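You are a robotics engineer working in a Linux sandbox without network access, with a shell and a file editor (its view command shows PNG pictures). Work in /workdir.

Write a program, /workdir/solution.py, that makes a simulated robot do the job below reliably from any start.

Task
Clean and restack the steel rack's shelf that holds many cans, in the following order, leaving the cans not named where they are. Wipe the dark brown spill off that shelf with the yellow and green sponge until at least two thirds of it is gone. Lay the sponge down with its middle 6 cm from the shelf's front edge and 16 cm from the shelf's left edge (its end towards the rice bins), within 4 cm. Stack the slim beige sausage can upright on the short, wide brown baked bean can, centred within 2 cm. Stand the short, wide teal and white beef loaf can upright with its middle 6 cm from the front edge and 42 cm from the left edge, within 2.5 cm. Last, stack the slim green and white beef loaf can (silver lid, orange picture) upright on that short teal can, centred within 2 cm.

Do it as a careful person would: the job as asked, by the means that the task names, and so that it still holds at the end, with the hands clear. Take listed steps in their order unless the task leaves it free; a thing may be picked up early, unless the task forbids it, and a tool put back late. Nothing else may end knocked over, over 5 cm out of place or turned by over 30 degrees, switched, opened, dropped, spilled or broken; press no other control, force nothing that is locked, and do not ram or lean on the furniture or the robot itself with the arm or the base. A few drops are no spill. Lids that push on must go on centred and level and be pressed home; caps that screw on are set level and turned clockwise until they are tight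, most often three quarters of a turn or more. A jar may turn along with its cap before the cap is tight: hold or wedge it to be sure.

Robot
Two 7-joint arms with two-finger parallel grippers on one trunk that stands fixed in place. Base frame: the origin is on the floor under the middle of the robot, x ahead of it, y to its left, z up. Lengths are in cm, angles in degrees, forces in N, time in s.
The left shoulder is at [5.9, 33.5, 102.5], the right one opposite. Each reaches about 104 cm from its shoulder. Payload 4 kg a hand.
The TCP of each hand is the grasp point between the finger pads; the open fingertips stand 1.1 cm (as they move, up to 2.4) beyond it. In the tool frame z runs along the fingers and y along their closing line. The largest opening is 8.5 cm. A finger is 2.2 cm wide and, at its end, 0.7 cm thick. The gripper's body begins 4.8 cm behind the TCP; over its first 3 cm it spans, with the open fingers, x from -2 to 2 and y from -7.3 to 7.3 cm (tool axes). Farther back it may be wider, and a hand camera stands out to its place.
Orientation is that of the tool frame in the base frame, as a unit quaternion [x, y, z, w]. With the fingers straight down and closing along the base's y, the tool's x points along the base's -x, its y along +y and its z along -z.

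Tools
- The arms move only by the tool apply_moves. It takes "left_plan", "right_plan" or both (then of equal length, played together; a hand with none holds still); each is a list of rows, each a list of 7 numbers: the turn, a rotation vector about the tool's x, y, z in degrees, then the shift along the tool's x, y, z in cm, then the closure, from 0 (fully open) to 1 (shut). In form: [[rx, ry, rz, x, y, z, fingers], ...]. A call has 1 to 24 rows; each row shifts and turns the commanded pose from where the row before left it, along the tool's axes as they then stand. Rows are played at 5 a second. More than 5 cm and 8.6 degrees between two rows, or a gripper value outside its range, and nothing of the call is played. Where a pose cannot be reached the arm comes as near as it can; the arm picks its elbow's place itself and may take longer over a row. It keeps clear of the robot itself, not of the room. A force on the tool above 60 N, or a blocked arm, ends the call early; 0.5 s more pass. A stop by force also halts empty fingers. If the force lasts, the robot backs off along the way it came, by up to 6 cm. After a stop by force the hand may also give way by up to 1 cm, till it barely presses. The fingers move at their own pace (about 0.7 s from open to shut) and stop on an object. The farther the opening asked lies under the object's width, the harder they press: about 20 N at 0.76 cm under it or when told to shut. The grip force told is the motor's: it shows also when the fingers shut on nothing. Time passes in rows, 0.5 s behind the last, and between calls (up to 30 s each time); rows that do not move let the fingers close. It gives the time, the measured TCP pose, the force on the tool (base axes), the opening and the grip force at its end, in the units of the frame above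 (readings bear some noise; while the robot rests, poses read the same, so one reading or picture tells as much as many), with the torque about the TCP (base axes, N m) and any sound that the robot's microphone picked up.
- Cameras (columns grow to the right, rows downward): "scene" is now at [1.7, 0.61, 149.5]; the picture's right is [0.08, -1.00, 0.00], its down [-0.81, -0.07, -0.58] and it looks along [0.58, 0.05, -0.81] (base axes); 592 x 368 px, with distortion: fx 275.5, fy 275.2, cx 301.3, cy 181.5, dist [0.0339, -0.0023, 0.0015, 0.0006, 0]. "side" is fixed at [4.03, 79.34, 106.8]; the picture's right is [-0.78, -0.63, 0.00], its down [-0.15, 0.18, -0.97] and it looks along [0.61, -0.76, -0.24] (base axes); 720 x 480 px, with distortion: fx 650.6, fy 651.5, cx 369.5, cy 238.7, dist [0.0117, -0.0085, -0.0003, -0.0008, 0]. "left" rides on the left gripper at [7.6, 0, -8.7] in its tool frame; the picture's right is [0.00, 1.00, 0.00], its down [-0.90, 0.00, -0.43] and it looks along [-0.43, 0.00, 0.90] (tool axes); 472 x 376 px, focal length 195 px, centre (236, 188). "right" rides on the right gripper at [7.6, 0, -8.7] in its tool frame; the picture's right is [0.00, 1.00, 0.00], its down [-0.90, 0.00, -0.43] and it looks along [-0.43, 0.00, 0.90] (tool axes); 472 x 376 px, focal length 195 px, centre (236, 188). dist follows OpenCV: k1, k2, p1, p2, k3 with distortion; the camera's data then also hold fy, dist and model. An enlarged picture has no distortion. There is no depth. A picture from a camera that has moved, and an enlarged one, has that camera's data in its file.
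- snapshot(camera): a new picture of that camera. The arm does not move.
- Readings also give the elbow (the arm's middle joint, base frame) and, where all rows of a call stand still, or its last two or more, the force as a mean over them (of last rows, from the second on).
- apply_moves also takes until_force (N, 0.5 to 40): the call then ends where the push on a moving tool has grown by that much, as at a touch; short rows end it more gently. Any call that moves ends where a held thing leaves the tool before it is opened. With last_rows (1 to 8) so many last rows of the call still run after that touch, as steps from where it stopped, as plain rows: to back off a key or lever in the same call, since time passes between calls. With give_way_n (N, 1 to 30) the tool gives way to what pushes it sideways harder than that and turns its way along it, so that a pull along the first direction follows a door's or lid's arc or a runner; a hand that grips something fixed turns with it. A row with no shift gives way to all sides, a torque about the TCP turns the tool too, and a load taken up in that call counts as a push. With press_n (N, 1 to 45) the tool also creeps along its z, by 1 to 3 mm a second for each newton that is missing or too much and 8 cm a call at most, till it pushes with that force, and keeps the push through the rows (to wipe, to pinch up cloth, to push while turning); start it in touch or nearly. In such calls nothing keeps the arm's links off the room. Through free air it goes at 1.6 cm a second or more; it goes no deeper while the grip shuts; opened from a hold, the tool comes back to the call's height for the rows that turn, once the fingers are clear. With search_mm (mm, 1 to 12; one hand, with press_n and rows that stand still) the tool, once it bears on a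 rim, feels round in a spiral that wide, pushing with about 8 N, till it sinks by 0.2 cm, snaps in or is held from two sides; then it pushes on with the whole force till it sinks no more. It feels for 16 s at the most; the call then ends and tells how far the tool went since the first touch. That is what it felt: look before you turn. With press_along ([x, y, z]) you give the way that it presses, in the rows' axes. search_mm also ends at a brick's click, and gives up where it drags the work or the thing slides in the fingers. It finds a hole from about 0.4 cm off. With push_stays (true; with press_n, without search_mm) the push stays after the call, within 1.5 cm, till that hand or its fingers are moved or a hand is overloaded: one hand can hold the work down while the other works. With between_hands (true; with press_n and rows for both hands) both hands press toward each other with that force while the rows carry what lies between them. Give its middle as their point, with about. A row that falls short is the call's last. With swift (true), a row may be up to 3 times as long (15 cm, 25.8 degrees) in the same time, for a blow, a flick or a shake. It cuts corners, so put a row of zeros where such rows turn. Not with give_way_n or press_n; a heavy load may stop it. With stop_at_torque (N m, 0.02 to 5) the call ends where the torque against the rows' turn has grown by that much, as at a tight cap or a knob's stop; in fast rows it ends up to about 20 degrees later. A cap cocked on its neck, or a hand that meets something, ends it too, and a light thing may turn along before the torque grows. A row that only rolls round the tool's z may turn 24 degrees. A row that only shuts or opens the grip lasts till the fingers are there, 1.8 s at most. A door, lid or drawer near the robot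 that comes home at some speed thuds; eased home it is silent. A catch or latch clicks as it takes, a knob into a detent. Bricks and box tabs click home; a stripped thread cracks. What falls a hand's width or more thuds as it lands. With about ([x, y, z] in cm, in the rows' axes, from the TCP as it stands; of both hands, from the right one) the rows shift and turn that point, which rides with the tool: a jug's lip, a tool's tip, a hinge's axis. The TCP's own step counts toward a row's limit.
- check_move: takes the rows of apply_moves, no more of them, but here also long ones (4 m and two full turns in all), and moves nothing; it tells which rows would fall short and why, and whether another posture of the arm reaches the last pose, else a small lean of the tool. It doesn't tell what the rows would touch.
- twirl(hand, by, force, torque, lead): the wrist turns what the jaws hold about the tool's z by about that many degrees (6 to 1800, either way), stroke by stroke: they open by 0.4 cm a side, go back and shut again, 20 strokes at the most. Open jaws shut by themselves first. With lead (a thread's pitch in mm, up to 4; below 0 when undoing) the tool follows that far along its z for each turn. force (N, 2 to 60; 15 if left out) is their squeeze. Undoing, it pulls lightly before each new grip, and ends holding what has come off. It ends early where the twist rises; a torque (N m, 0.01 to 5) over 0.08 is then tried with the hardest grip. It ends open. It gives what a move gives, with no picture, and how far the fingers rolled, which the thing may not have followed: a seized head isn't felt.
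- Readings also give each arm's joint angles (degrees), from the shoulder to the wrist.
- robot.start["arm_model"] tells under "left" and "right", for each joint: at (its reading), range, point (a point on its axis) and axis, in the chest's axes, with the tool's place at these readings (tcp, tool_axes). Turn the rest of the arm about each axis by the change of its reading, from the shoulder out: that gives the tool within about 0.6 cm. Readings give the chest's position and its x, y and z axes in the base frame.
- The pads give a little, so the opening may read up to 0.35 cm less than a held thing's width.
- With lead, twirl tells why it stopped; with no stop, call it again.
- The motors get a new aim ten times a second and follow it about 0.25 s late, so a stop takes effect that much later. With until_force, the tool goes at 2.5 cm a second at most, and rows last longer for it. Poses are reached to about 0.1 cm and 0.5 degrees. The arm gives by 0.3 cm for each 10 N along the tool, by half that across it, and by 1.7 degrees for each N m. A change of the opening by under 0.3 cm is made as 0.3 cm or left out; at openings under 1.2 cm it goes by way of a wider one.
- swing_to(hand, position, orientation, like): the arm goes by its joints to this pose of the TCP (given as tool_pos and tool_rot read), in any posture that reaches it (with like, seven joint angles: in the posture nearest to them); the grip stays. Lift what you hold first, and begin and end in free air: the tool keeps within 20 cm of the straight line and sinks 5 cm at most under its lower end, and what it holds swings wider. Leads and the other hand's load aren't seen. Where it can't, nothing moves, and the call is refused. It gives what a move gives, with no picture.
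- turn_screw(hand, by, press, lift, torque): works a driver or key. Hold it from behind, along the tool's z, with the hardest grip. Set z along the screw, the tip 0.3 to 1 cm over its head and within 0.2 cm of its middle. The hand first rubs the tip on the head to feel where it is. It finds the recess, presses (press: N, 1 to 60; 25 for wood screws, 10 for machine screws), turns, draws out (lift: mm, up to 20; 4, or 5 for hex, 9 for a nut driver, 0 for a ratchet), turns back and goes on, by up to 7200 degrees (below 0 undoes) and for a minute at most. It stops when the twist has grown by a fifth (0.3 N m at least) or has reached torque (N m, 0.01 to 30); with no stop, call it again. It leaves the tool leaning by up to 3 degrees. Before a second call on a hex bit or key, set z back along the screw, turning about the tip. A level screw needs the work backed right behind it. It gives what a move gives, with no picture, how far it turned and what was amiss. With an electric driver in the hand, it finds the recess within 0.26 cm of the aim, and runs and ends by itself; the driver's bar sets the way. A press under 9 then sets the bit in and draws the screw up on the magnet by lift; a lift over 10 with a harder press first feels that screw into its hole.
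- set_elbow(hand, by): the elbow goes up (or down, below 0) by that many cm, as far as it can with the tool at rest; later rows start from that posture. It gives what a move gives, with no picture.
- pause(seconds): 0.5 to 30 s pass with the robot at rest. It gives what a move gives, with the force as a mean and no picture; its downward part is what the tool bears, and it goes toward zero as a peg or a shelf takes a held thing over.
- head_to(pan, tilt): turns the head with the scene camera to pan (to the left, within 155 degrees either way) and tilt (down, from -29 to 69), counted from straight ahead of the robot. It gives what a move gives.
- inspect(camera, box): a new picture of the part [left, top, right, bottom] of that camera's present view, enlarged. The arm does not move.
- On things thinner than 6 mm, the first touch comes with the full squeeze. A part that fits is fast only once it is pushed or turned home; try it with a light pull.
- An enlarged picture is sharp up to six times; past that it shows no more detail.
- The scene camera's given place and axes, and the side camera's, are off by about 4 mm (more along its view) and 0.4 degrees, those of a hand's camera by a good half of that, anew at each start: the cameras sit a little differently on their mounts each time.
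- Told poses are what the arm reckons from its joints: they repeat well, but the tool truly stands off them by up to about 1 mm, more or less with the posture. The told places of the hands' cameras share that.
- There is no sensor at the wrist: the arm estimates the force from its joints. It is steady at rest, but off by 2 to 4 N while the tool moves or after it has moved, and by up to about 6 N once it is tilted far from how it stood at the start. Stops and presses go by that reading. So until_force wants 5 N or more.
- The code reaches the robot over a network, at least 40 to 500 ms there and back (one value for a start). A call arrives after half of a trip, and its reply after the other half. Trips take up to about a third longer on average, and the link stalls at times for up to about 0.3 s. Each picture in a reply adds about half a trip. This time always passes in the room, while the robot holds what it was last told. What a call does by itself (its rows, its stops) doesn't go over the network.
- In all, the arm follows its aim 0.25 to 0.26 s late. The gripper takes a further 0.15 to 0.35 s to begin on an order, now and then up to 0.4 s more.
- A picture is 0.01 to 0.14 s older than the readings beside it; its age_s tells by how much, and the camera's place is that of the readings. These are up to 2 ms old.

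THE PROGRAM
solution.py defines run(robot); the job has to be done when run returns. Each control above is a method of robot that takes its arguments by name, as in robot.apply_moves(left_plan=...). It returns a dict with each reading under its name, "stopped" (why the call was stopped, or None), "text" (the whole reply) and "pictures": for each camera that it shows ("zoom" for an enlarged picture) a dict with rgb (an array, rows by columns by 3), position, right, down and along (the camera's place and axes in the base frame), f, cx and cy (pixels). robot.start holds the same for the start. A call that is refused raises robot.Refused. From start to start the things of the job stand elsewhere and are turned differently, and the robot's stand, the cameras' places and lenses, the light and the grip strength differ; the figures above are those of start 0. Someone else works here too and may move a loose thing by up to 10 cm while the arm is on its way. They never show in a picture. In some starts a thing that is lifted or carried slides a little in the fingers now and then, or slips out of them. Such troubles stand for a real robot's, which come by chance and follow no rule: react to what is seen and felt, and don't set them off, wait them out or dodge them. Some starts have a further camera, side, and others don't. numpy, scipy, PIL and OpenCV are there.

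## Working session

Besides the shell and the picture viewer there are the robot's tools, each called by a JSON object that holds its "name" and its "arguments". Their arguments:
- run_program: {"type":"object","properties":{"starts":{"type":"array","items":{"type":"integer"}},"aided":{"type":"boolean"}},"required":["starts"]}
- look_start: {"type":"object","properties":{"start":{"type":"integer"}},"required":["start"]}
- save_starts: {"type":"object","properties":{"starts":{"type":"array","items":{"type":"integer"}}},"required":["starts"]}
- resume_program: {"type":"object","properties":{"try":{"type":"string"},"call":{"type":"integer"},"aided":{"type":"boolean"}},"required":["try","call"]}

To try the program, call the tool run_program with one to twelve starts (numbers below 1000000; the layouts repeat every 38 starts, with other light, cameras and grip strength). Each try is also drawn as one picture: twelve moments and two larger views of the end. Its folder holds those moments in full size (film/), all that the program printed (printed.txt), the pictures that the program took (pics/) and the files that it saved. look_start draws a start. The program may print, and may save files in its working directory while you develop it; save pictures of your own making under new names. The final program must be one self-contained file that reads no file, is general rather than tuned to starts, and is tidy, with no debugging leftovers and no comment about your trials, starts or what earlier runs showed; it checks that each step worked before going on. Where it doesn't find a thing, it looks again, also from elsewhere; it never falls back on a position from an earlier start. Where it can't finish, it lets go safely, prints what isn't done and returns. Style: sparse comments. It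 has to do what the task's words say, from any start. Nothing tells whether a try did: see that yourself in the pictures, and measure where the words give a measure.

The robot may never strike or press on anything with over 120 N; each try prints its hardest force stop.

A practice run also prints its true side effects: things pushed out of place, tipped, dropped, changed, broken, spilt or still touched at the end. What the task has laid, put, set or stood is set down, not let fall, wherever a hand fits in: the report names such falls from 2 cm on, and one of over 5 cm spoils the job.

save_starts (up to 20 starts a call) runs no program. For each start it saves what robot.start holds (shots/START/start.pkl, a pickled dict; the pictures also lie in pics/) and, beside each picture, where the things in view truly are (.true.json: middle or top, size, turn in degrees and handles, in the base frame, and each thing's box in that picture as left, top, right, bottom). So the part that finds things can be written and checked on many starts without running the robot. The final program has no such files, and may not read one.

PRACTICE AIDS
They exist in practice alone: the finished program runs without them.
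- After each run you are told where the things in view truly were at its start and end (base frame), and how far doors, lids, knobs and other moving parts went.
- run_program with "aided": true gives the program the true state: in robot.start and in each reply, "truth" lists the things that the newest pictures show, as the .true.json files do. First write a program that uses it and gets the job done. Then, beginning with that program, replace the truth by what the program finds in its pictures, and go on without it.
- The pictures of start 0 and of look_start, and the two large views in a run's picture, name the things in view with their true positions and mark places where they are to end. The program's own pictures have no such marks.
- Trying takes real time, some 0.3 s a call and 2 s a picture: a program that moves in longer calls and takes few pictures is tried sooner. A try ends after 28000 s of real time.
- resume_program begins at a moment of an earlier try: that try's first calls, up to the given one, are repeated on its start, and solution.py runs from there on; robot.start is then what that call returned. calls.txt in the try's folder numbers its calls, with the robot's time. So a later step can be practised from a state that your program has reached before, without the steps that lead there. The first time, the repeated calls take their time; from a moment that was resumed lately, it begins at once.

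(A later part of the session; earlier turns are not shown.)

```bash
cd /workdir; ls; ls src; wc -l src/*; cat src/p00* src/p10* src/p20*
```

```text
avg.py
iktest.py
mock.py
mont.py
pics
runs
shots
solution.py
src
start0
summ.py
summ2.py
t_cans.py
t_null.py
t_plan.py
t_shelf.py
truthlib.py
v
explore1.py
kin0.py
p00_head.py
p10_view.py
p20_shelf.py
p25_things.py
p30_cans.py
p40_arm.py
p45_space.py
p50_mover.py
p55_transfer.py
x_cans.py
x_log.py
x_run1.py
x_survey.py
   39 src/explore1.py
   78 src/kin0.py
   56 src/p00_head.py
   89 src/p10_view.py
   63 src/p20_shelf.py
   58 src/p25_things.py
   80 src/p30_cans.py
  229 src/p40_arm.py
  123 src/p45_space.py
   93 src/p50_mover.py
   75 src/p55_transfer.py
   32 src/x_cans.py
   18 src/x_log.py
   33 src/x_run1.py
   19 src/x_survey.py
 1085 total
"""Wipe the can shelf of the steel rack and restack its cans. Lengths in cm, angles in degrees."""
import itertools
from collections import namedtuple
from dataclasses import dataclass, field

import cv2
import numpy as np
from scipy.spatial.distance import cdist
from scipy.spatial.transform import Rotation

UP = np.array([0.0, 0.0, 1.0])

SHELF_HEIGHT, SHELF_WIDTH, SHELF_DEPTH = 72.2, 92.0, 30.0
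SHELF_PITCH, BEAM, POST = 33.0, 4.4, 3.0
SPONGE_LENGTH, SPONGE_WIDTH, SPONGE_HEIGHT = 9.6, 6.6, 3.2

# Places are (distance from the front edge, distance from the left edge).
SPONGE_PLACE = (6.0, 16.0)
TEAL_PLACE = (6.0, 42.0)


class Failed(Exception):
    """A step could not be carried out."""


def unit(vector):
    return vector / (np.linalg.norm(vector, axis=-1, keepdims=True) + 1e-9)


def level(heading):
    return np.array([np.cos(np.radians(heading)), np.sin(np.radians(heading)), 0.0])


def turn_about(axis, degrees):
    return Rotation.from_rotvec(np.radians(degrees) * np.asarray(axis)).as_matrix()


def apart(a, b):
    """Horizontal distance."""
    return float(np.hypot(*(np.asarray(a) - b)[:2]))


def climb(score, start, steps, rounds=4):
    """Pattern search for the highest score; score takes a batch of parameter rows."""
    best, steps = np.array(start, float), np.array(steps, float)
    pattern = np.array(list(itertools.product((0, -1, 1), repeat=len(best))))
    for _ in range(rounds):
        for _ in range(4):
            values = score(best + pattern * steps)
            pick = int(np.argmax(values))
            best = best + pattern[pick] * steps
            if pick == 0:
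                break
        steps = steps / 2
    return best, float(values[pick])


BALL = unit(np.array([way for way in itertools.product((-1.0, 0.0, 1.0), repeat=3) if any(way)]))


class View:
    """A picture with its camera; balls mark the parts of the robot that may be in it."""

    def __init__(self, pic, balls=()):
        self.pic = pic
        self.rgb = np.asarray(pic["rgb"], np.float32)
        self.eye = np.asarray(pic["position"], float)
        self.axes = np.array([pic["right"], pic["down"], pic["along"]], float)
        self.edge_maps = {}
        self.robot_depth = np.full(self.rgb.shape[:2], 999, np.float32)
        for ball in sorted(balls, key=lambda ball: -np.linalg.norm(ball[:3] - self.eye)):
            if (ball[:3] - self.eye) @ self.axes[2] > ball[3] + 1:
                self.paint(self.robot_depth, ball[:3] + (ball[3] + 0.2) * BALL, 0)
        self.depth = self.robot_depth.copy()

    def paint(self, image, points, value, grow=1):
        hull = cv2.convexHull(np.clip(np.round(self.project(points)), -3000, 3000).astype(np.int32))
        cv2.fillConvexPoly(image, hull, float(value))
        cv2.polylines(image, [hull], True, float(value), grow)

    def hide_behind(self, things):
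        self.depth = self.robot_depth.copy()
        for thing in things:
            layer = np.full_like(self.depth, 999)
            self.paint(layer, thing.outline(), apart(thing.middle, self.eye), 3)
            self.depth = np.minimum(self.depth, layer)

    def sees(self, points):
        uv = self.project(points)
        depth = self.read(self.depth, uv, cv2.INTER_NEAREST)
        return self.shows(uv, 2) & (np.linalg.norm((points - self.eye)[..., :2], axis=-1) < depth)

    def project(self, points):
        pic = self.pic
        local = (np.asarray(points, float) - self.eye) @ self.axes.T
        depth = np.maximum(local[..., 2], 0.05)
        x, y = local[..., 0] / depth, local[..., 1] / depth
        if pic.get("dist") is not None:
            k1, k2, p1, p2, k3 = pic["dist"]
            r2 = np.minimum(x * x + y * y, 4.0)
            gain = 1 + r2 * (k1 + r2 * (k2 + r2 * k3))
            x, y = (x * gain + 2 * p1 * x * y + p2 * (r2 + 2 * x * x),
                    y * gain + 2 * p2 * x * y + p1 * (r2 + 2 * y * y))
        return np.stack([pic["cx"] - 0.5 + pic["f"] * x,
                         pic["cy"] - 0.5 + pic.get("fy", pic["f"]) * y], -1)

    def shows(self, uv, border=1):
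        rows, cols = self.rgb.shape[:2]
        return ((uv[..., 0] >= border) & (uv[..., 0] <= cols - 1 - border)
                & (uv[..., 1] >= border) & (uv[..., 1] <= rows - 1 - border))

    @staticmethod
    def read(image, uv, mode=cv2.INTER_LINEAR):
        flat = np.clip(uv.reshape(-1, 2), -5, 5000).astype(np.float32)
        count = len(flat)
        flat = np.pad(flat, ((0, -count % 1024), (0, 0))).reshape(-1, 1024, 2)
        values = cv2.remap(image, flat, None, mode)
        return values.reshape(-1, *image.shape[2:])[:count].reshape(*uv.shape[:-1], *image.shape[2:])

    def colours(self, points):
        return self.read(self.rgb, self.project(points))

    def edge_map(self, blur):
        """Locally normalised colour gradients, as vectors at twice their angle."""
        if not self.edge_maps:
            image = cv2.GaussianBlur(16 * np.sqrt(self.rgb + 6), (0, 0), 0.8)
            gx, gy = (cv2.Scharr(image, cv2.CV_32F, *order) / 32 for order in ((1, 0), (0, 1)))
            xx, yy, xy = (gx * gx).mean(2), (gy * gy).mean(2), (gx * gy).mean(2)
            size = np.sqrt(xx + yy) + 1e-3
            scale = 0.6 * size + 0.6 * cv2.GaussianBlur(size, (0, 0), 3) + 1.0
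            self.edge_maps[0] = np.dstack([xx - yy, 2 * xy]) / (size * scale)[..., None]
        if blur not in self.edge_maps:
            self.edge_maps[blur] = cv2.GaussianBlur(self.edge_maps[0], (0, 0), blur)
        return self.edge_maps[blur]

    def edges(self, points, tangents, blur=0):
        """How well picture edges run along the tangents at these points, and which points show."""
        uv = self.project(points)
        run = unit(self.project(points + 0.05 * tangents) - uv)
        found = self.read(self.edge_map(blur), uv)
        match = (found[..., 0] * (run[..., 1] ** 2 - run[..., 0] ** 2)
                 - found[..., 1] * 2 * run[..., 0] * run[..., 1])
        shown = self.sees(points)
        return match * shown, shown


class Shelf:
    """The can shelf, given by its front left corner and its turn."""

    def __init__(self, x, y, yaw=0.0, z=SHELF_HEIGHT):
        self.corner, self.yaw, self.z = np.array([x, y, z], float), yaw, z
        self.axes = np.array([level(yaw), level(yaw - 90), UP])

    def point(self, depth, across, height=0.0):
        return self.corner + np.stack(np.broadcast_arrays(depth, across, height), -1) @ self.axes

    def local(self, points):
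        return (np.asarray(points) - self.corner) @ self.axes.T


def rack_outline(levels, spacing):
    """Points on the rack's long edges and their directions, in the shelf's axes."""
    low, high = min(levels) * SHELF_PITCH - 10, max(max(levels), 0.8) * SHELF_PITCH
    lines = [((-0.3, across, low), (-0.3, across, high))
             for across in (-0.3, POST, SHELF_WIDTH - POST, SHELF_WIDTH + 0.3)]
    for top in np.array(levels) * SHELF_PITCH:
        lines += [((0, POST, z), (0, SHELF_WIDTH - POST, z)) for z in (top, top - BEAM)]
        if 0 <= top <= SHELF_PITCH:
            lines += [((POST, across, top), (SHELF_DEPTH - POST, across, top)) for across in (0, SHELF_WIDTH)]
            lines.append(((SHELF_DEPTH, POST, top), (SHELF_DEPTH, SHELF_WIDTH - POST, top)))
    points, tangents = [], []
    for a, b in np.array(lines):
        count = int(np.linalg.norm(b - a) / spacing) + 1
        points.append(np.linspace(a, b, count))
        tangents.append(np.tile(unit(b - a), (count, 1)))
    return np.vstack(points), np.vstack(tangents)


def rack_match(views, outline, poses, blur):
    shelves = [Shelf(*pose) for pose in poses]
    axes = np.array([shelf.axes for shelf in shelves])
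    points = np.array([shelf.corner for shelf in shelves])[:, None] + outline[0] @ axes
    return np.mean([view.edges(points, outline[1] @ axes, blur)[0].mean(1) for view in views], 0)


def find_shelf(views):
    """Search head pictures for the rack; gives the can shelf and how well it matches."""
    poses = np.array(list(itertools.product(np.arange(40, 85, 1.5), np.arange(25, 75, 1.5), (-8, -4, 0, 4, 8))))
    coarse = rack_match(views, rack_outline((-1, 0, 1, 2), 8), poses, 2.0)
    outline = rack_outline((-1, 0, 1, 2), 2)
    fits = [climb(lambda rows: rack_match(views, outline, rows, 0.7), poses[i], (0.8, 0.8, 1.0))
            for i in np.argsort(-coarse)[:25]]
    pose, match = max(fits, key=lambda fit: fit[1])
    return Shelf(*pose), match


def refine_shelf(views, shelf):
    """Fit the shelf to close pictures."""
    outline = rack_outline((0,), 1)
    nudges = np.arange(-3, 3.1, 0.5)
    poses = np.array([(shelf.corner[0] + x, shelf.corner[1] + y, shelf.yaw + yaw, shelf.z)
                      for x, y, yaw in itertools.product(nudges, nudges, (-1.2, 0, 1.2))])
    coarse = rack_match(views, outline, poses, 2.0)
    fits = [climb(lambda rows: rack_match(views, outline, rows, 1.0), poses[i], (0.3, 0.3, 0.3, 0.2), 3)
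            for i in np.argsort(-coarse)[:3]]
    pose, match = max(fits, key=lambda fit: fit[1])
    return Shelf(*pose), match
```

```bash
cd /workdir; cat src/p25* src/p30* src/p40*
```

```text
@dataclass(eq=False)
class Can:
    middle: np.ndarray
    radius: float
    height: float
    axis: np.ndarray = field(default_factory=UP.copy)
    name: str = ""
    match: float = 0.0

    @property
    def foot(self):
        return self.middle - self.axis * self.height / 2

    @property
    def top(self):
        return self.middle + self.axis * self.height / 2

    def distance(self, points):
        offset = points - self.middle
        along = offset @ self.axis
        radial = np.sqrt(np.maximum((offset * offset).sum(-1) - along ** 2, 0)) - self.radius
        along = np.abs(along) - self.height / 2
        return np.hypot(np.maximum(radial, 0), np.maximum(along, 0)) + np.minimum(np.maximum(radial, along), 0)

    def overlaps(self, other):
        return (apart(self.middle, other.middle) < self.radius + other.radius - 0.8
                and abs(self.middle[2] - other.middle[2]) < 4)

    def outline(self):
        first = unit(np.cross(self.axis, (0.6, 0.64, 0.48)))
        angles = np.radians(np.arange(0, 360, 22.5))[:, None]
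        ring = self.radius * (np.cos(angles) * first + np.sin(angles) * np.cross(self.axis, first))
        return np.vstack([centre + ring for centre in (self.foot, self.middle, self.top)])


@dataclass(eq=False)
class Block:
    middle: np.ndarray
    yaw: float
    size: tuple = (SPONGE_LENGTH, SPONGE_WIDTH, SPONGE_HEIGHT)

    def distance(self, points):
        half = np.array(self.size) / 2
        return box_distance((points - self.middle) @ turn_about(UP, self.yaw), -half, half)

    def outline(self):
        rim = [(x, y, z) for x in np.linspace(-1, 1, 5) for y in np.linspace(-1, 1, 4) for z in (-1, 1)
               if max(abs(x), abs(y)) == 1]
        rim = np.array([(0.93 * x, 0.9 * y, z) if abs(x * y) == 1 else (x, y, z) for x, y, z in rim])
        return self.middle + rim * self.size / 2 @ turn_about(UP, self.yaw).T


def as_load(thing, pose):
    """A held thing as balls in the tool frame."""
    points = (thing.outline() - pose.p) @ pose.R
    return np.column_stack([points, np.zeros(len(points))])


SLIM, WIDE, FLAT = (2.7, 8.8), (3.45, 7.65), (3.3, 5.8)
CAN_SIZES = {"sausage": SLIM, "green beef loaf": SLIM, "baked bean": (3.4, 7.5), "teal beef loaf": (3.5, 7.8)}
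CAN_MATCH = 0.36


def can_edges(view, middles, axes, size, blur):
    """Sum of the edge matches along the outlines of cans, and the count of outline points that show."""
    radius, height = size
    middles, axes = middles[:, None], np.broadcast_to(axes, middles.shape)[:, None]
    to_eye = view.eye - middles
    rise = (to_eye * axes).sum(-1, keepdims=True)
    flat = to_eye - rise * axes
    front, cosine = unit(flat), np.minimum(radius / (np.linalg.norm(flat, axis=-1, keepdims=True) + 1e-6), 1)
    side = np.cross(axes, front)
    end = np.where(rise >= 0, 1, -1) * axes * (height / 2 - 0.1)
    parts = []
    for centre, angles in ((middles + end, np.arange(-171, 180, 18)), (middles - end, np.linspace(-68, 68, 9))):
        cos, sin = np.cos(np.radians(angles))[:, None], np.sin(np.radians(angles))[:, None]
        facing = (cos > cosine) | (np.abs(rise) > height / 2)
        parts.append((centre + radius * (cos * front + sin * side), cos * side - sin * front, facing))
    for sign in (-1, 1):
        flank = (radius - 0.06) * (cosine * front + sign * np.sqrt(1 - cosine ** 2) * side)
        points = middles + flank + axes * height * np.linspace(-0.4, 0.4, 6)[:, None]
        parts.append((points, np.broadcast_to(axes, points.shape), np.ones((*points.shape[:2], 1), bool)))
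    points, tangents, facing = (np.concatenate(part, 1) for part in zip(*parts))
    match, shown = view.edges(points, tangents, blur)
    return (np.maximum(match, -0.15) * facing[..., 0]).sum(1), (shown & facing[..., 0]).sum(1)


def can_match(views, middles, size, axes=UP, blur=0):
    sums, counts = np.sum([can_edges(view, middles, axes, size, blur) for view in views], 0)
    return sums / np.maximum(counts + 3, 24)


def share_seen(views, can):
    size = can.radius, can.height
    return max(can_edges(view, can.middle[None], can.axis, size, 0)[1][0] for view in views) / 41


def fit_standing(views, middle, size, step=0.4):
    def score(rows):
        return can_match(views, np.column_stack([rows, np.full(len(rows), middle[2])]), size)

    place, match = climb(score, middle[:2], (step, step), 3)
    return Can(np.array([*place, middle[2]]), *size, match=match)


def standing_candidates(views, feet, size, count):
    """The best fits of a can of that size on a grid of foot points."""
    middles = feet + UP * size[1] / 2
    scores = can_match(views, middles.reshape(-1, 3), size, blur=1.5).reshape(feet.shape[:2]).astype(np.float32)
    peaks = scores >= cv2.dilate(scores, np.ones((3, 3)))
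    return [fit_standing(views, middle, size) for middle in middles[peaks][np.argsort(-scores[peaks])[:count]]]


def find_cans(views, shelf):
    """All cans that stand on the shelf, or on another can."""
    for view in views:
        view.hide_behind([])
    feet = shelf.point(*np.meshgrid(np.arange(0.5, SHELF_DEPTH - 1, 0.6), np.arange(2, SHELF_WIDTH - 2, 0.6)))
    candidates = [can for size, count in ((SLIM, 45), (WIDE, 15), (FLAT, 15))
                  for can in standing_candidates(views, feet, size, count)]
    nudges = np.arange(-3.3, 3.4, 0.6)
    found = []
    while candidates:
        best = max(candidates, key=lambda can: can.match)
        if best.match < CAN_MATCH:
            break
        best = fit_standing(views, best.middle, (best.radius, best.height), 0.2)
        if best.top[2] < shelf.z + 10:
            candidates += standing_candidates(views, best.top + np.dstack(np.meshgrid(nudges, nudges, 0)), SLIM, 2)
        found.append(best)
        for view in views:
            view.hide_behind(found)
        candidates = [can for can in candidates if not can.overlaps(best)]
        for can in candidates:
            can.match = can_match(views, can.middle[None], (can.radius, can.height))[0]
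    return found


class Pose(namedtuple("Pose", "p R")):
    """A place of the TCP and the tool's axes, as columns."""

    @staticmethod
    def aimed(position, heading, pitch):
        """Fingers along the heading and pitched down, camera on top."""
        ahead, dip = level(heading), np.radians(pitch)
        z = ahead * np.cos(dip) - UP * np.sin(dip)
        x = ahead * np.sin(dip) + UP * np.cos(dip)
        return Pose(np.array(position, float), np.column_stack([x, level(heading - 90), z]))

    @staticmethod
    def from_wrist(wrist, heading, pitch):
        pose = Pose.aimed(wrist, heading, pitch)
        return pose.shifted(HAND_LENGTH * pose.R[:, 2])

    @property
    def heading(self):
        return float(np.degrees(np.arctan2(self.R[0, 1], -self.R[1, 1])))

    @property
    def pitch(self):
        return float(np.degrees(np.arctan2(-self.R[2, 2], self.R[2, 0])))

    @property
    def wrist(self):
        return self.p - HAND_LENGTH * self.R[:, 2]

    def shifted(self, shift):
        return Pose(self.p + shift, self.R)

    def turned(self, rotation, about):
        return Pose(about + rotation @ (self.p - about), rotation @ self.R)

    def backed(self, back, lift=0.0):
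        return self.shifted(lift * UP - back * level(self.heading))

    def place(self, points):
        return self.p + np.asarray(points) @ self.R.T

    def gap(self, other):
        cosine = (np.trace(self.R.T @ other.R) - 1) / 2
        return np.linalg.norm(other.p - self.p), np.degrees(np.arccos(np.clip(cosine, -1, 1)))

    def towards(self, other, shares):
        twist = Rotation.from_matrix(self.R.T @ other.R).as_rotvec()
        turns = Rotation.from_rotvec(np.outer(shares, twist)).as_matrix()
        return [Pose(self.p + share * (other.p - self.p), self.R @ turn) for share, turn in zip(shares, turns)]


def sweep(waypoints, step, turn):
    """Poses along the waypoints, without the first."""
    poses = []
    for a, b in zip(waypoints, waypoints[1:]):
        distance, angle = a.gap(b)
        count = int(max(distance / step, angle / turn)) + 1
        poses += a.towards(b, np.arange(1, count + 1) / count)
    return poses


FULL_OPENING = 8.5
HAND_LENGTH = 31.0
# Within these angles the wrist stays bent upwards and does not flip.
EASY_JOINTS = np.array([(-100, 5, -100, 14, -130, -113, -165), (120, 110, 100, 143.5, 130, 25, 165)])
FOLDED_JOINTS = np.array([0.0, 12, 0, 126, 0, 42, 0])


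def fingertip(opening):
    return float(np.interp(opening, (0, 3.4, 5.9, 7.25, 8.5), (2.4, 2.25, 1.85, 1.5, 1.1)))


def hand_balls(opening):
    """The hand as rows of (x, y, z, radius) in the tool frame."""
    tip, half = fingertip(opening), opening / 2
    balls = [(0, 0, z, 4.0) for z in (-13, -15.5, -18, -21, -24)]
    balls += [(0, 0, -28, 5.2), (0, 0, -HAND_LENGTH, 5.2), (0, 0, -6.9, 2.1), (5.6, 0, -15.2, 1.9)]
    for side in (-1, 1):
        balls += [(x, side * (half + 0.65), tip - z, 0.65) for x in (-0.55, 0.55) for z in (0.55, 1.5, 2.4, 3.3)]
        balls += [(0, side * y, z, 1.35) for y, z in np.linspace((half + 1.85, tip - 5), (5.4, -8.7), 4)]
        balls += [(x, side * y, z, 0.8) for x in (-1.2, 1.2) for y, z in ((1, -5.6), (half / 2 + 1, tip - 6.4))]
        balls += [(-4.4, side * 0.8, z, 1.45) for z in (-9.1, -11.3)]
        balls += [(0, side * (half + 1.3), tip - 4.6, 1.3), (0, side * 2.3, -8, 2.1), (side * 2.6, 0, -10.8, 1.3),
                  (8.1, side, -10.1, 2.2), (5.6, side * 3, -15.2, 1.9)]
    return np.array(balls, float)


class Stopped(Failed):
    """A move ended before its goal."""


class Arm:
    """One arm: its kinematics, its latest readings and its moves."""

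    def __init__(self, robot, side):
        self.robot, self.side, self.reply = robot, side, robot.start
        self.sign = 1 if side == "left" else -1
        self.asked_opening = FULL_OPENING
        self.load = np.zeros((0, 4))
        model = robot.start["arm_model"][side]
        chest, axes = np.array(robot.start["chest position"]), np.array(robot.start["chest axes"])
        self.zero, self.limits = np.array(model["at"]), np.array(model["range"])
        self.pivots = np.array(model["point"]) @ axes + chest
        self.axles = unit(np.array(model["axis"]) @ axes)
        self.rest = Pose(np.array(model["tcp"]) @ axes + chest, (np.array(model["tool_axes"]) @ axes).T)
        self.shoulder = self.pivots[1]
        camera = View(robot.start["pictures"][side])
        self.lens, self.lens_axes = (camera.eye - self.pose.p) @ self.pose.R, camera.axes @ self.pose.R

    def reading(self, name):
        return np.array(self.reply[f"{self.side}_{name}"], float)

    @property
    def pose(self):
        return Pose(self.reading("tool_pos"), Rotation.from_quat(self.reading("tool_rot")).as_matrix())

    @property
    def joints(self):
        return self.reading("joint angles")

    @property
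    def opening(self):
        return float(self.reading("opening"))

    def bearing(self, point):
        return float(np.degrees(np.arctan2(*(point - self.shoulder)[1::-1])))

    def forward(self, joints):
        turns = Rotation.from_rotvec(self.axles * np.radians(joints - self.zero)[:, None]).as_matrix()
        rotation, shift, pivots, axles = np.eye(3), np.zeros(3), [], []
        for turn, pivot, axle in zip(turns, self.pivots, self.axles):
            pivots.append(rotation @ pivot + shift)
            axles.append(rotation @ axle)
            rotation = rotation @ turn
            shift = pivots[-1] - rotation @ pivot
        return Pose(rotation @ self.rest.p + shift, rotation @ self.rest.R), np.array(pivots), np.array(axles)

    def follow(self, joints, poses, swivels=None):
        """Last joint angles and link balls of the least motion through the poses; None if out of reach.

        With swivels, the third joint is held at those angles instead."""
        links, joints = [], joints.copy()
        low = np.minimum(np.maximum(self.limits[:, 0] + 1.5, EASY_JOINTS[0]), joints - 0.5)
        high = np.maximum(np.minimum(self.limits[:, 1] - 1.5, EASY_JOINTS[1]), joints + 0.5)
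        now, pivots, axles = self.forward(joints)
        for index, pose in enumerate(poses):
            if swivels is not None:
                joints[2] = swivels[index]
                now, pivots, axles = self.forward(joints)
            for _ in range(7):
                spin = pose.R @ now.R.T
                error = np.r_[pose.p - now.p, 15 * (spin - spin.T)[(2, 0, 1), (1, 2, 0)]]
                if error @ error < 0.02:
                    break
                jacobian = np.vstack([np.cross(axles, now.p - pivots).T, 30 * axles.T])
                jacobian[:, 2] *= swivels is None
                joints += np.degrees(jacobian.T @ np.linalg.solve(jacobian @ jacobian.T + np.eye(6), error))
                now, pivots, axles = self.forward(joints)
            else:
                return None
            if (joints < low).any() or (joints > high).any():
                return None
            links.append(self.link_balls(pivots))
        return joints, np.vstack(links)

    @staticmethod
    def link_balls(pivots):
        centres = np.vstack([np.linspace(pivots[5], pivots[3], 8), np.linspace(pivots[3], pivots[1], 8)[1:4]])
        return np.column_stack([centres, np.linspace(4.8, 6.2, len(centres))])

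    def balls(self, loaded=True):
        """The arm as it stands, in the base frame."""
        hand = np.vstack([hand_balls(self.opening), self.load]) if loaded else hand_balls(self.opening)
        hand[:, :3] = self.pose.place(hand[:, :3])
        return np.vstack([hand, self.link_balls(self.forward(self.joints)[1])])

    def play(self, rows, **options):
        closure = float(np.clip(1 - self.asked_opening / FULL_OPENING, 0, 1))
        rows = [[*map(float, row), closure] for row in rows]
        for first in range(0, len(rows), 24):
            self.reply = self.robot.apply_moves(**{f"{self.side}_plan": rows[first:first + 24]}, **options)
            if self.reply["stopped"]:
                break
        return self.reply["stopped"]

    @staticmethod
    def rows(waypoints, speed):
        poses = waypoints[:1] + sweep(waypoints, speed / 5, np.clip(speed / 2, 3, 8))
        return [[*Rotation.from_matrix(a.R.T @ b.R).as_rotvec(degrees=True), *(a.R.T @ (b.p - a.p))]
                for a, b in zip(poses, poses[1:])]

    def move(self, *waypoints, speed=15.0, within=0.6, **options):
        """Go through the waypoints at that many cm a second and make sure of arriving."""
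        for _ in range(3):
            stopped = self.play(self.rows([self.pose, *waypoints], speed), **options)
            if stopped:
                raise Stopped(stopped)
            waypoints, speed = waypoints[-1:], min(speed, 5.0)
            distance, angle = self.pose.gap(waypoints[0])
            if distance < within and angle < 2.5:
                return
            if distance > 2.5:
                break
        if distance > 0.8 or angle > 4:
            raise Stopped(f"the {self.side} arm fell {distance:.1f} cm short")

    def swing(self, joints):
        pose = self.forward(joints)[0]
        self.reply = self.robot.swing_to(hand=self.side, position=pose.p.tolist(), like=joints.tolist(),
                                         orientation=Rotation.from_matrix(pose.R).as_quat().tolist())
        if self.reply["stopped"]:
            raise Stopped(self.reply["stopped"])

    def raise_elbow(self, joints):
        rise = self.forward(joints)[1][3, 2] - self.forward(self.joints)[1][3, 2]
        if rise > 0.5:
            self.reply = self.robot.set_elbow(hand=self.side, by=float(rise))

    def touch_down(self, distance, speed=1.0, force=6.0):
        """Sink until something is felt; tells whether it was."""
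        return bool(self.play(self.rows([self.pose, self.pose.shifted(-distance * UP)], speed), until_force=force))

    def set_opening(self, opening):
        self.asked_opening = opening
        self.play([[0] * 6] * 2)

    def wait(self, seconds=0.5):
        self.reply = self.robot.pause(seconds=seconds)
```

```bash
cd /workdir; cat src/p45* src/p50* src/p55*
```

```text
def rack_boxes():
    """The rack and the furniture beside it as (low, high) corners in the shelf's axes, with margins."""
    boxes = [((-0.3, 0, -BEAM - 60), (SHELF_DEPTH, SHELF_WIDTH, 0.2)),
             ((SHELF_DEPTH, -20, -70), (60, 120, 100)),
             ((-90, -80, -70), (40, 0, 11)),
             ((-1, SHELF_WIDTH, -70), (40, 130, 60)),
             ((-90, SHELF_WIDTH + 8, -70), (0, 160, 20))]
    boxes += [((-1.2, 0, top - BEAM - 1.0), (SHELF_DEPTH, SHELF_WIDTH, top + 1.5))
              for top in (SHELF_PITCH, 2 * SHELF_PITCH)]
    boxes += [((depth - 1.3, across - 1, -70), (depth + POST + 1, across + POST + 1, 100))
              for depth in (0, SHELF_DEPTH - POST) for across in (0, SHELF_WIDTH - POST)]
    return np.array(boxes, float)


def box_distance(points, low, high):
    outside = np.maximum(low - points, points - high)
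    return np.linalg.norm(np.maximum(outside, 0), axis=-1) + np.minimum(outside.max(-1), 0)


class Space:
    """The room that one arm has, with a given opening and load, among the given things."""

    BOXES = rack_boxes()

    def __init__(self, arm, other, shelf, things, opening=None, load=None, margin=0.0):
        self.arm, self.shelf, self.things, self.margin = arm, shelf, things, margin
        self.hand = np.vstack([hand_balls(arm.opening if opening is None else opening),
                               arm.load if load is None else load])
        columns = [(*arm.shoulder[:2], z, 6.0) for z in range(78, 106, 5)]
        neck = [(-2, 0, z, 8.0) for z in range(80, 156, 8)]
        self.robot = np.vstack([other.balls() + (0, 0, 0, 2.5), columns, neck])

    def room(self, centres, radii):
        """Clearance of each group of balls; the shelf's own top counts only when it is nearly touched."""
        local = self.shelf.local(centres)
        gaps = [(box_distance(local, low, high) - radii).min(-1) - self.margin for low, high in self.BOXES]
        gaps[0] = 5 * gaps[0]
        gaps += [(thing.distance(centres) - radii).min(-1) - 0.2 for thing in self.things]
        flat, reach = centres.reshape(-1, 3), self.robot[:, 3] + 8
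        near = self.robot[box_distance(self.robot[:, :3], flat.min(0), flat.max(0)) < reach]
        if len(near):
            between = (cdist(flat, near[:, :3]) - near[:, 3]).min(1).reshape(centres.shape[:-1])
            gaps.append((between - radii).min(-1))
        return np.min(gaps, 0)

    def clearance(self, poses):
        return self.room(np.array([pose.place(self.hand[:, :3]) for pose in poses]), self.hand[:, 3])

    def within_reach(self, pose, spare=0.0):
        return 25.5 + spare < np.linalg.norm(pose.wrist - self.arm.shoulder) < 72 - spare

    def passable(self, joints, waypoints):
        """The joint angles at the end if the way is free and in reach, else None."""
        if not all(map(self.within_reach, waypoints[1:])):
            return None
        gaps = self.clearance(waypoints[:1] + sweep(waypoints, 1.2, 3.5))
        if gaps.min() < min(0, gaps[0] - 0.1):
            return None
        followed = self.arm.follow(joints, sweep(waypoints, 3, 6))
        if followed is None or self.room(followed[1][:, :3], followed[1][:, 3]) < -self.margin:
            return None
        return followed[0]

    def elbow_up(self, joints, pose):
        """The joint angles once the elbow has been raised as far as there is room."""
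        for share in (0.0, 0.3, 0.6):
            followed = self.arm.follow(joints, [pose] * 12, np.linspace(1, share, 13)[1:] * joints[2])
            if followed is not None and self.room(followed[1][:, :3], followed[1][:, 3]) > 0.5 - self.margin:
                return followed[0]
        return joints

    def arc(self, start, goal):
        """Poses between start and goal that take the wrist round the shoulder and turn the hand about it."""
        arm = self.arm
        ends = [(arm.bearing(pose.wrist), apart(pose.wrist, arm.shoulder), pose.wrist[2] - arm.shoulder[2],
                 pose.heading, pose.pitch) for pose in (start, goal)]
        count = int(np.abs(np.subtract(*ends)).max() / 22) + 3
        return [Pose.from_wrist(arm.shoulder + reach * level(bearing) + rise * UP, heading, pitch)
                for bearing, reach, rise, heading, pitch in np.linspace(*ends, count)[1:-1]]

    def detours(self, start, goal, tries):
        def drawn_out(pose, depth, height):
            now = self.shelf.local(pose.p)
            return Pose(self.shelf.point(min(now[0], depth), now[1], max(now[2], height)), pose.R)

        if max(abs(start.heading), abs(goal.heading)) < 80:
            yield []
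            middle = start.towards(goal, [0.5])[0]
            upper = self.shelf.local([start.p, goal.p])[:, 2].max()
            for depth, height in ((30, upper), (8, upper), (5, upper), (30, 12), (5, 12), (30, 16), (0, 0), (-5, 13)):
                first, mid, last = (drawn_out(pose, depth, height) for pose in (start, middle, goal))
                yield from ([mid], [first], [last], [first, last])
        yield self.arc(start, goal)
        sign = self.arm.sign
        for back, inward, (rise, pitch) in itertools.product((0, 5), (10, 25, 40, 52), ((-2, 28), (2, 40))):
            tucked = Pose.from_wrist(self.arm.shoulder + 27.5 * level(-sign * inward) + rise * UP, sign * 40, pitch)
            first, last = (pose.backed(back * (abs(pose.heading) < 80), back / 2) for pose in (start, goal))
            yield [first, *self.arc(first, tucked), tucked, *self.arc(tucked, last), last]
        random = np.random.default_rng(0)
        for _ in range(tries):
            moved, turned = start.towards(goal, random.uniform(0, 1, 2))
            share = random.uniform(0, 1)
            angles = turned.heading + random.normal(0, 15), np.clip(turned.pitch + random.normal(0, 12), 8, 60)
            if share < 0.3:
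                yield [Pose.aimed(moved.p + random.normal((-2, 0, 2), (5, 7, 4)), *angles)]
            else:
                wrist = start.wrist + random.uniform(0, 1) * (goal.wrist - start.wrist)
                via = Pose.from_wrist(wrist + random.normal((-2, 0, 0), 6), *angles)
                yield [*self.arc(start, via), via, *self.arc(via, goal)]

    def route(self, joints, start, goal, tries=150):
        """Waypoints from start to goal and the joint angles there, or None."""
        if not self.within_reach(goal) or self.clearance([goal])[0] < 0:
            return None
        for via in self.detours(start, goal, tries):
            if via and self.clearance(via).min() < 0:
                continue
            end = self.passable(joints, [start, *via, goal])
            if end is not None:
                return [*via, goal], end
        return None


class Mover:
    """Brings the two arms to and around the shelf."""

    def __init__(self, robot):
        self.robot = robot
        self.left, self.right = self.arms = Arm(robot, "left"), Arm(robot, "right")
        self.shelf, self.cans, self.sponge = None, [], None
        self.surveyed = False

    def other(self, arm):
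        return self.right if arm is self.left else self.left

    def things(self, without=()):
        return [thing for thing in (*self.cans, self.sponge) if thing is not None and thing not in without]

    def space(self, arm, without=(), opening=None, load=None):
        if self.surveyed:
            return Space(arm, self.other(arm), self.shelf, self.things(without), opening, load)
        unseen = Block(self.shelf.point(SHELF_DEPTH / 2, SHELF_WIDTH / 2, 5), self.shelf.yaw,
                       (SHELF_DEPTH, SHELF_WIDTH, 10))
        return Space(arm, self.other(arm), self.shelf, [unseen], margin=2.0)

    def draw_back(self, arm):
        """Take a hanging hand back in front of its shoulder."""
        home = arm.forward(FOLDED_JOINTS)[0].p
        arm.move(Pose(np.array([*home[:2], arm.pose.p[2]]), arm.pose.R), Pose(home, arm.pose.R), speed=20)

    def unfold(self, arm):
        """Roll the camera to the top, then raise the hand in the arm's own plane, short of the rack."""
        ahead = self.shelf.point(-7, SHELF_WIDTH / 2)[0] - arm.shoulder[0]
        inward = max(np.degrees(np.arccos(min(ahead / 54, 1))), 15)
        position = arm.pivots[0] + 54 * level(-arm.sign * inward)
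        arm.swing(FOLDED_JOINTS + (inward, 0, 0, 0, 0, 0, 0))
        arm.move(Pose.aimed((*position[:2], self.shelf.z + 13), -arm.sign * inward, 30), speed=20)

    def park(self, arm):
        """Turn the hand outwards, away from the rack and from the other arm."""
        goal = Pose.from_wrist(arm.shoulder + (29, -arm.sign * 3, 6), arm.sign * 88, 14)
        if arm.pose.gap(goal)[0] < 2:
            return
        route = self.space(arm).route(arm.joints, arm.pose, goal, tries=1500)
        if route is None:
            raise Failed(f"no free way for the {arm.side} arm")
        self.drive(arm, route[0])

    def drive(self, arm, waypoints, speed=18.0):
        """Take a planned way and raise the elbow at its end."""
        arm.move(*waypoints, speed=speed)
        arm.raise_elbow(self.space(arm).elbow_up(arm.joints, arm.pose))

    def viewpoints(self, arm, targets, blockers=(), deepest=2):
        """Poses from which the hand camera sees the target points, the best first."""
        centre = targets.mean(0)
        across = self.shelf.local(centre)[1]
        grid = itertools.product([depth for depth in (-13, -9, -5.5, -2, 2) if depth <= deepest],
                                 across + np.arange(-32, 33, 4), (10, 13), range(-60, 61, 12), (18, 26, 35))
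        poses = [Pose.aimed(self.shelf.point(*place), heading, pitch) for *place, heading, pitch in grid]
        space = self.space(arm)
        poses = [pose for pose in poses if space.within_reach(pose, 1.5)]
        places, turns = np.array([pose.p for pose in poses]), np.array([pose.R for pose in poses])
        eyes = places + turns @ arm.lens
        seen = (targets - eyes[:, None]) @ turns @ arm.lens_axes.T
        x, y = (seen[..., k] / np.maximum(seen[..., 2], 0.1) for k in (0, 1))
        outside = np.maximum(np.maximum(np.abs(x) - 1.1, np.maximum(-0.9 - y, y - 0.1)), 0).max(1)
        rays = eyes[:, None, None] + (targets - eyes[:, None])[:, :, None] * np.linspace(0.4, 0.95, 8)[:, None]
        blocked = np.zeros(seen.shape[:2], bool)
        for thing in blockers:
            blocked |= (thing.distance(rays) < 0).any(2)
        twist = np.array([abs(pose.heading - 0.7 * arm.bearing(pose.p)) for pose in poses])
        cost = (8 * outside + 3 * blocked.mean(1) + 0.05 * np.abs(np.linalg.norm(eyes - centre, axis=1) - 24)
                + 0.5 * np.abs(x.mean(1)) + (twist / 75) ** 2 + 0.005 * np.linalg.norm(places - arm.pose.p, axis=1))
        for index in np.argsort(cost):
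            if outside[index] < 0.25 and space.clearance([poses[index]])[0] > 0.8:
                yield poses[index]

    def face(self, arm, targets, without=(), keep_off=None, deepest=2):
        """Point the hand camera at the targets, clear of the keep_off balls; tells whether it could."""
        space = self.space(arm)

        def clear(balls):
            return keep_off is None or (cdist(balls[:, :3], keep_off[:, :3])
                                        - balls[:, 3:] - keep_off[:, 3]).min() > 4

        poses = (pose for pose in self.viewpoints(arm, targets, self.things(without), deepest)
                 if clear(np.column_stack([pose.place(space.hand[:, :3]), space.hand[:, 3]])))
        for pose in itertools.islice(poses, 40):
            route = space.route(arm.joints, arm.pose, pose, tries=15)
            if route and clear(arm.link_balls(arm.forward(space.elbow_up(route[1], pose))[1])):
                self.drive(arm, route[0])
                return True
        return False


Transfer = namedtuple("Transfer", "opening approach grasp carry down away")

LIFT = 1.5


def side_grasps(mover, arm, can):
    """Ways to take a standing can, the roomiest first, as (opening, standoff, grasp)."""
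    natural, found = 0.7 * arm.bearing(can.middle), []
    for opening in {FULL_OPENING, min(2 * can.radius + 1.8, FULL_OPENING)}:
        space = mover.space(arm, [can], opening)
        for heading, pitch, below in itertools.product(range(-66, 67, 6), (14, 20, 26, 34), (3.8, 2.8, 1.9)):
            grasp = Pose.aimed(can.top - below * UP, heading, pitch)
            standoff = next(filter(space.within_reach, (grasp.backed(8, 2), grasp.backed(5.5, 3))), None)
            if standoff is None or not space.within_reach(grasp):
                continue
            if (can.distance(grasp.place(space.hand[:, :3])) - space.hand[:, 3]).min() < 0.35:
                continue
            room = space.clearance(standoff.towards(grasp, np.linspace(0, 1, 5))).min()
            cost = (1.5 * np.exp(-room / 0.6) + ((heading - natural) / 70) ** 2 + abs(pitch - 20) / 60
                    - 0.2 * below - 0.2 * opening)
            if room > 0:
                found.append((cost, opening, standoff, grasp))
    return [entry[1:] for entry in sorted(found, key=lambda entry: entry[0])]


def plan_landing(mover, arm, joints, start, held, foot, without):
    """How to bring a can, held as it is at start, upright onto foot: (carry, down, away) or None."""
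    tilt = np.cross(held.axis, UP)
    righting = turn_about(unit(tilt), np.degrees(np.arctan2(np.linalg.norm(tilt), held.axis[2])))
    there = start.turned(righting, held.foot).shifted(foot - held.foot)
    landed = Can(foot + UP * held.height / 2, held.radius, held.height)
    loaded = mover.space(arm, without, 2 * held.radius, as_load(held, start))
    empty = mover.space(arm, without, FULL_OPENING, np.zeros((0, 4)))
    natural, found = 0.7 * arm.bearing(foot), []
    for turn in range(-120, 121, 8):
        down = there.turned(turn_about(UP, turn), foot)
        away = down.backed(held.radius + 4.5)
        if empty.within_reach(down) and empty.within_reach(away):
            room = min(empty.clearance([down, away]).min(), loaded.clearance([down.shifted(LIFT * UP)])[0])
            if room > 0:
                cost = np.exp(-room / 0.6) + ((down.heading - natural) / 70) ** 2 + abs(turn) / 400
                found.append((cost, down, away))
    empty.things.append(landed)
    for _, down, away in sorted(found, key=lambda entry: entry[0])[:4]:
        hover = down.shifted(LIFT * UP)
        route = loaded.route(joints, start, hover, tries=30)
        if route and empty.passable(route[1], [down, away]) is not None:
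            return route[0], down, away
    return None


def plan_transfer(mover, arm, can, foot):
    for opening, standoff, grasp in side_grasps(mover, arm, can)[:60]:
        route = mover.space(arm, opening=opening).route(arm.joints, arm.pose, standoff, tries=15)
        if route is None:
            continue
        space, lifted = mover.space(arm, [can], opening), grasp.shifted(LIFT * UP)
        joints = space.passable(space.elbow_up(route[1], standoff), [standoff, grasp, lifted])
        if joints is None:
            continue
        held = Can(can.middle + LIFT * UP, can.radius, can.height)
        landing = plan_landing(mover, arm, joints, lifted, held, foot, [can])
        if landing:
            return Transfer(opening, route[0], grasp, *landing)
    return None


def swept_balls(arm, waypoints):
    """The room that an arm needs along a way."""
    poses, hand = sweep([arm.pose, *waypoints], 3, 6), hand_balls(FULL_OPENING)
    balls = [np.column_stack([pose.place(hand[:, :3]), hand[:, 3]]) for pose in poses]
    followed = arm.follow(arm.joints, poses)
    return np.vstack(balls + ([followed[1]] if followed else []))
```

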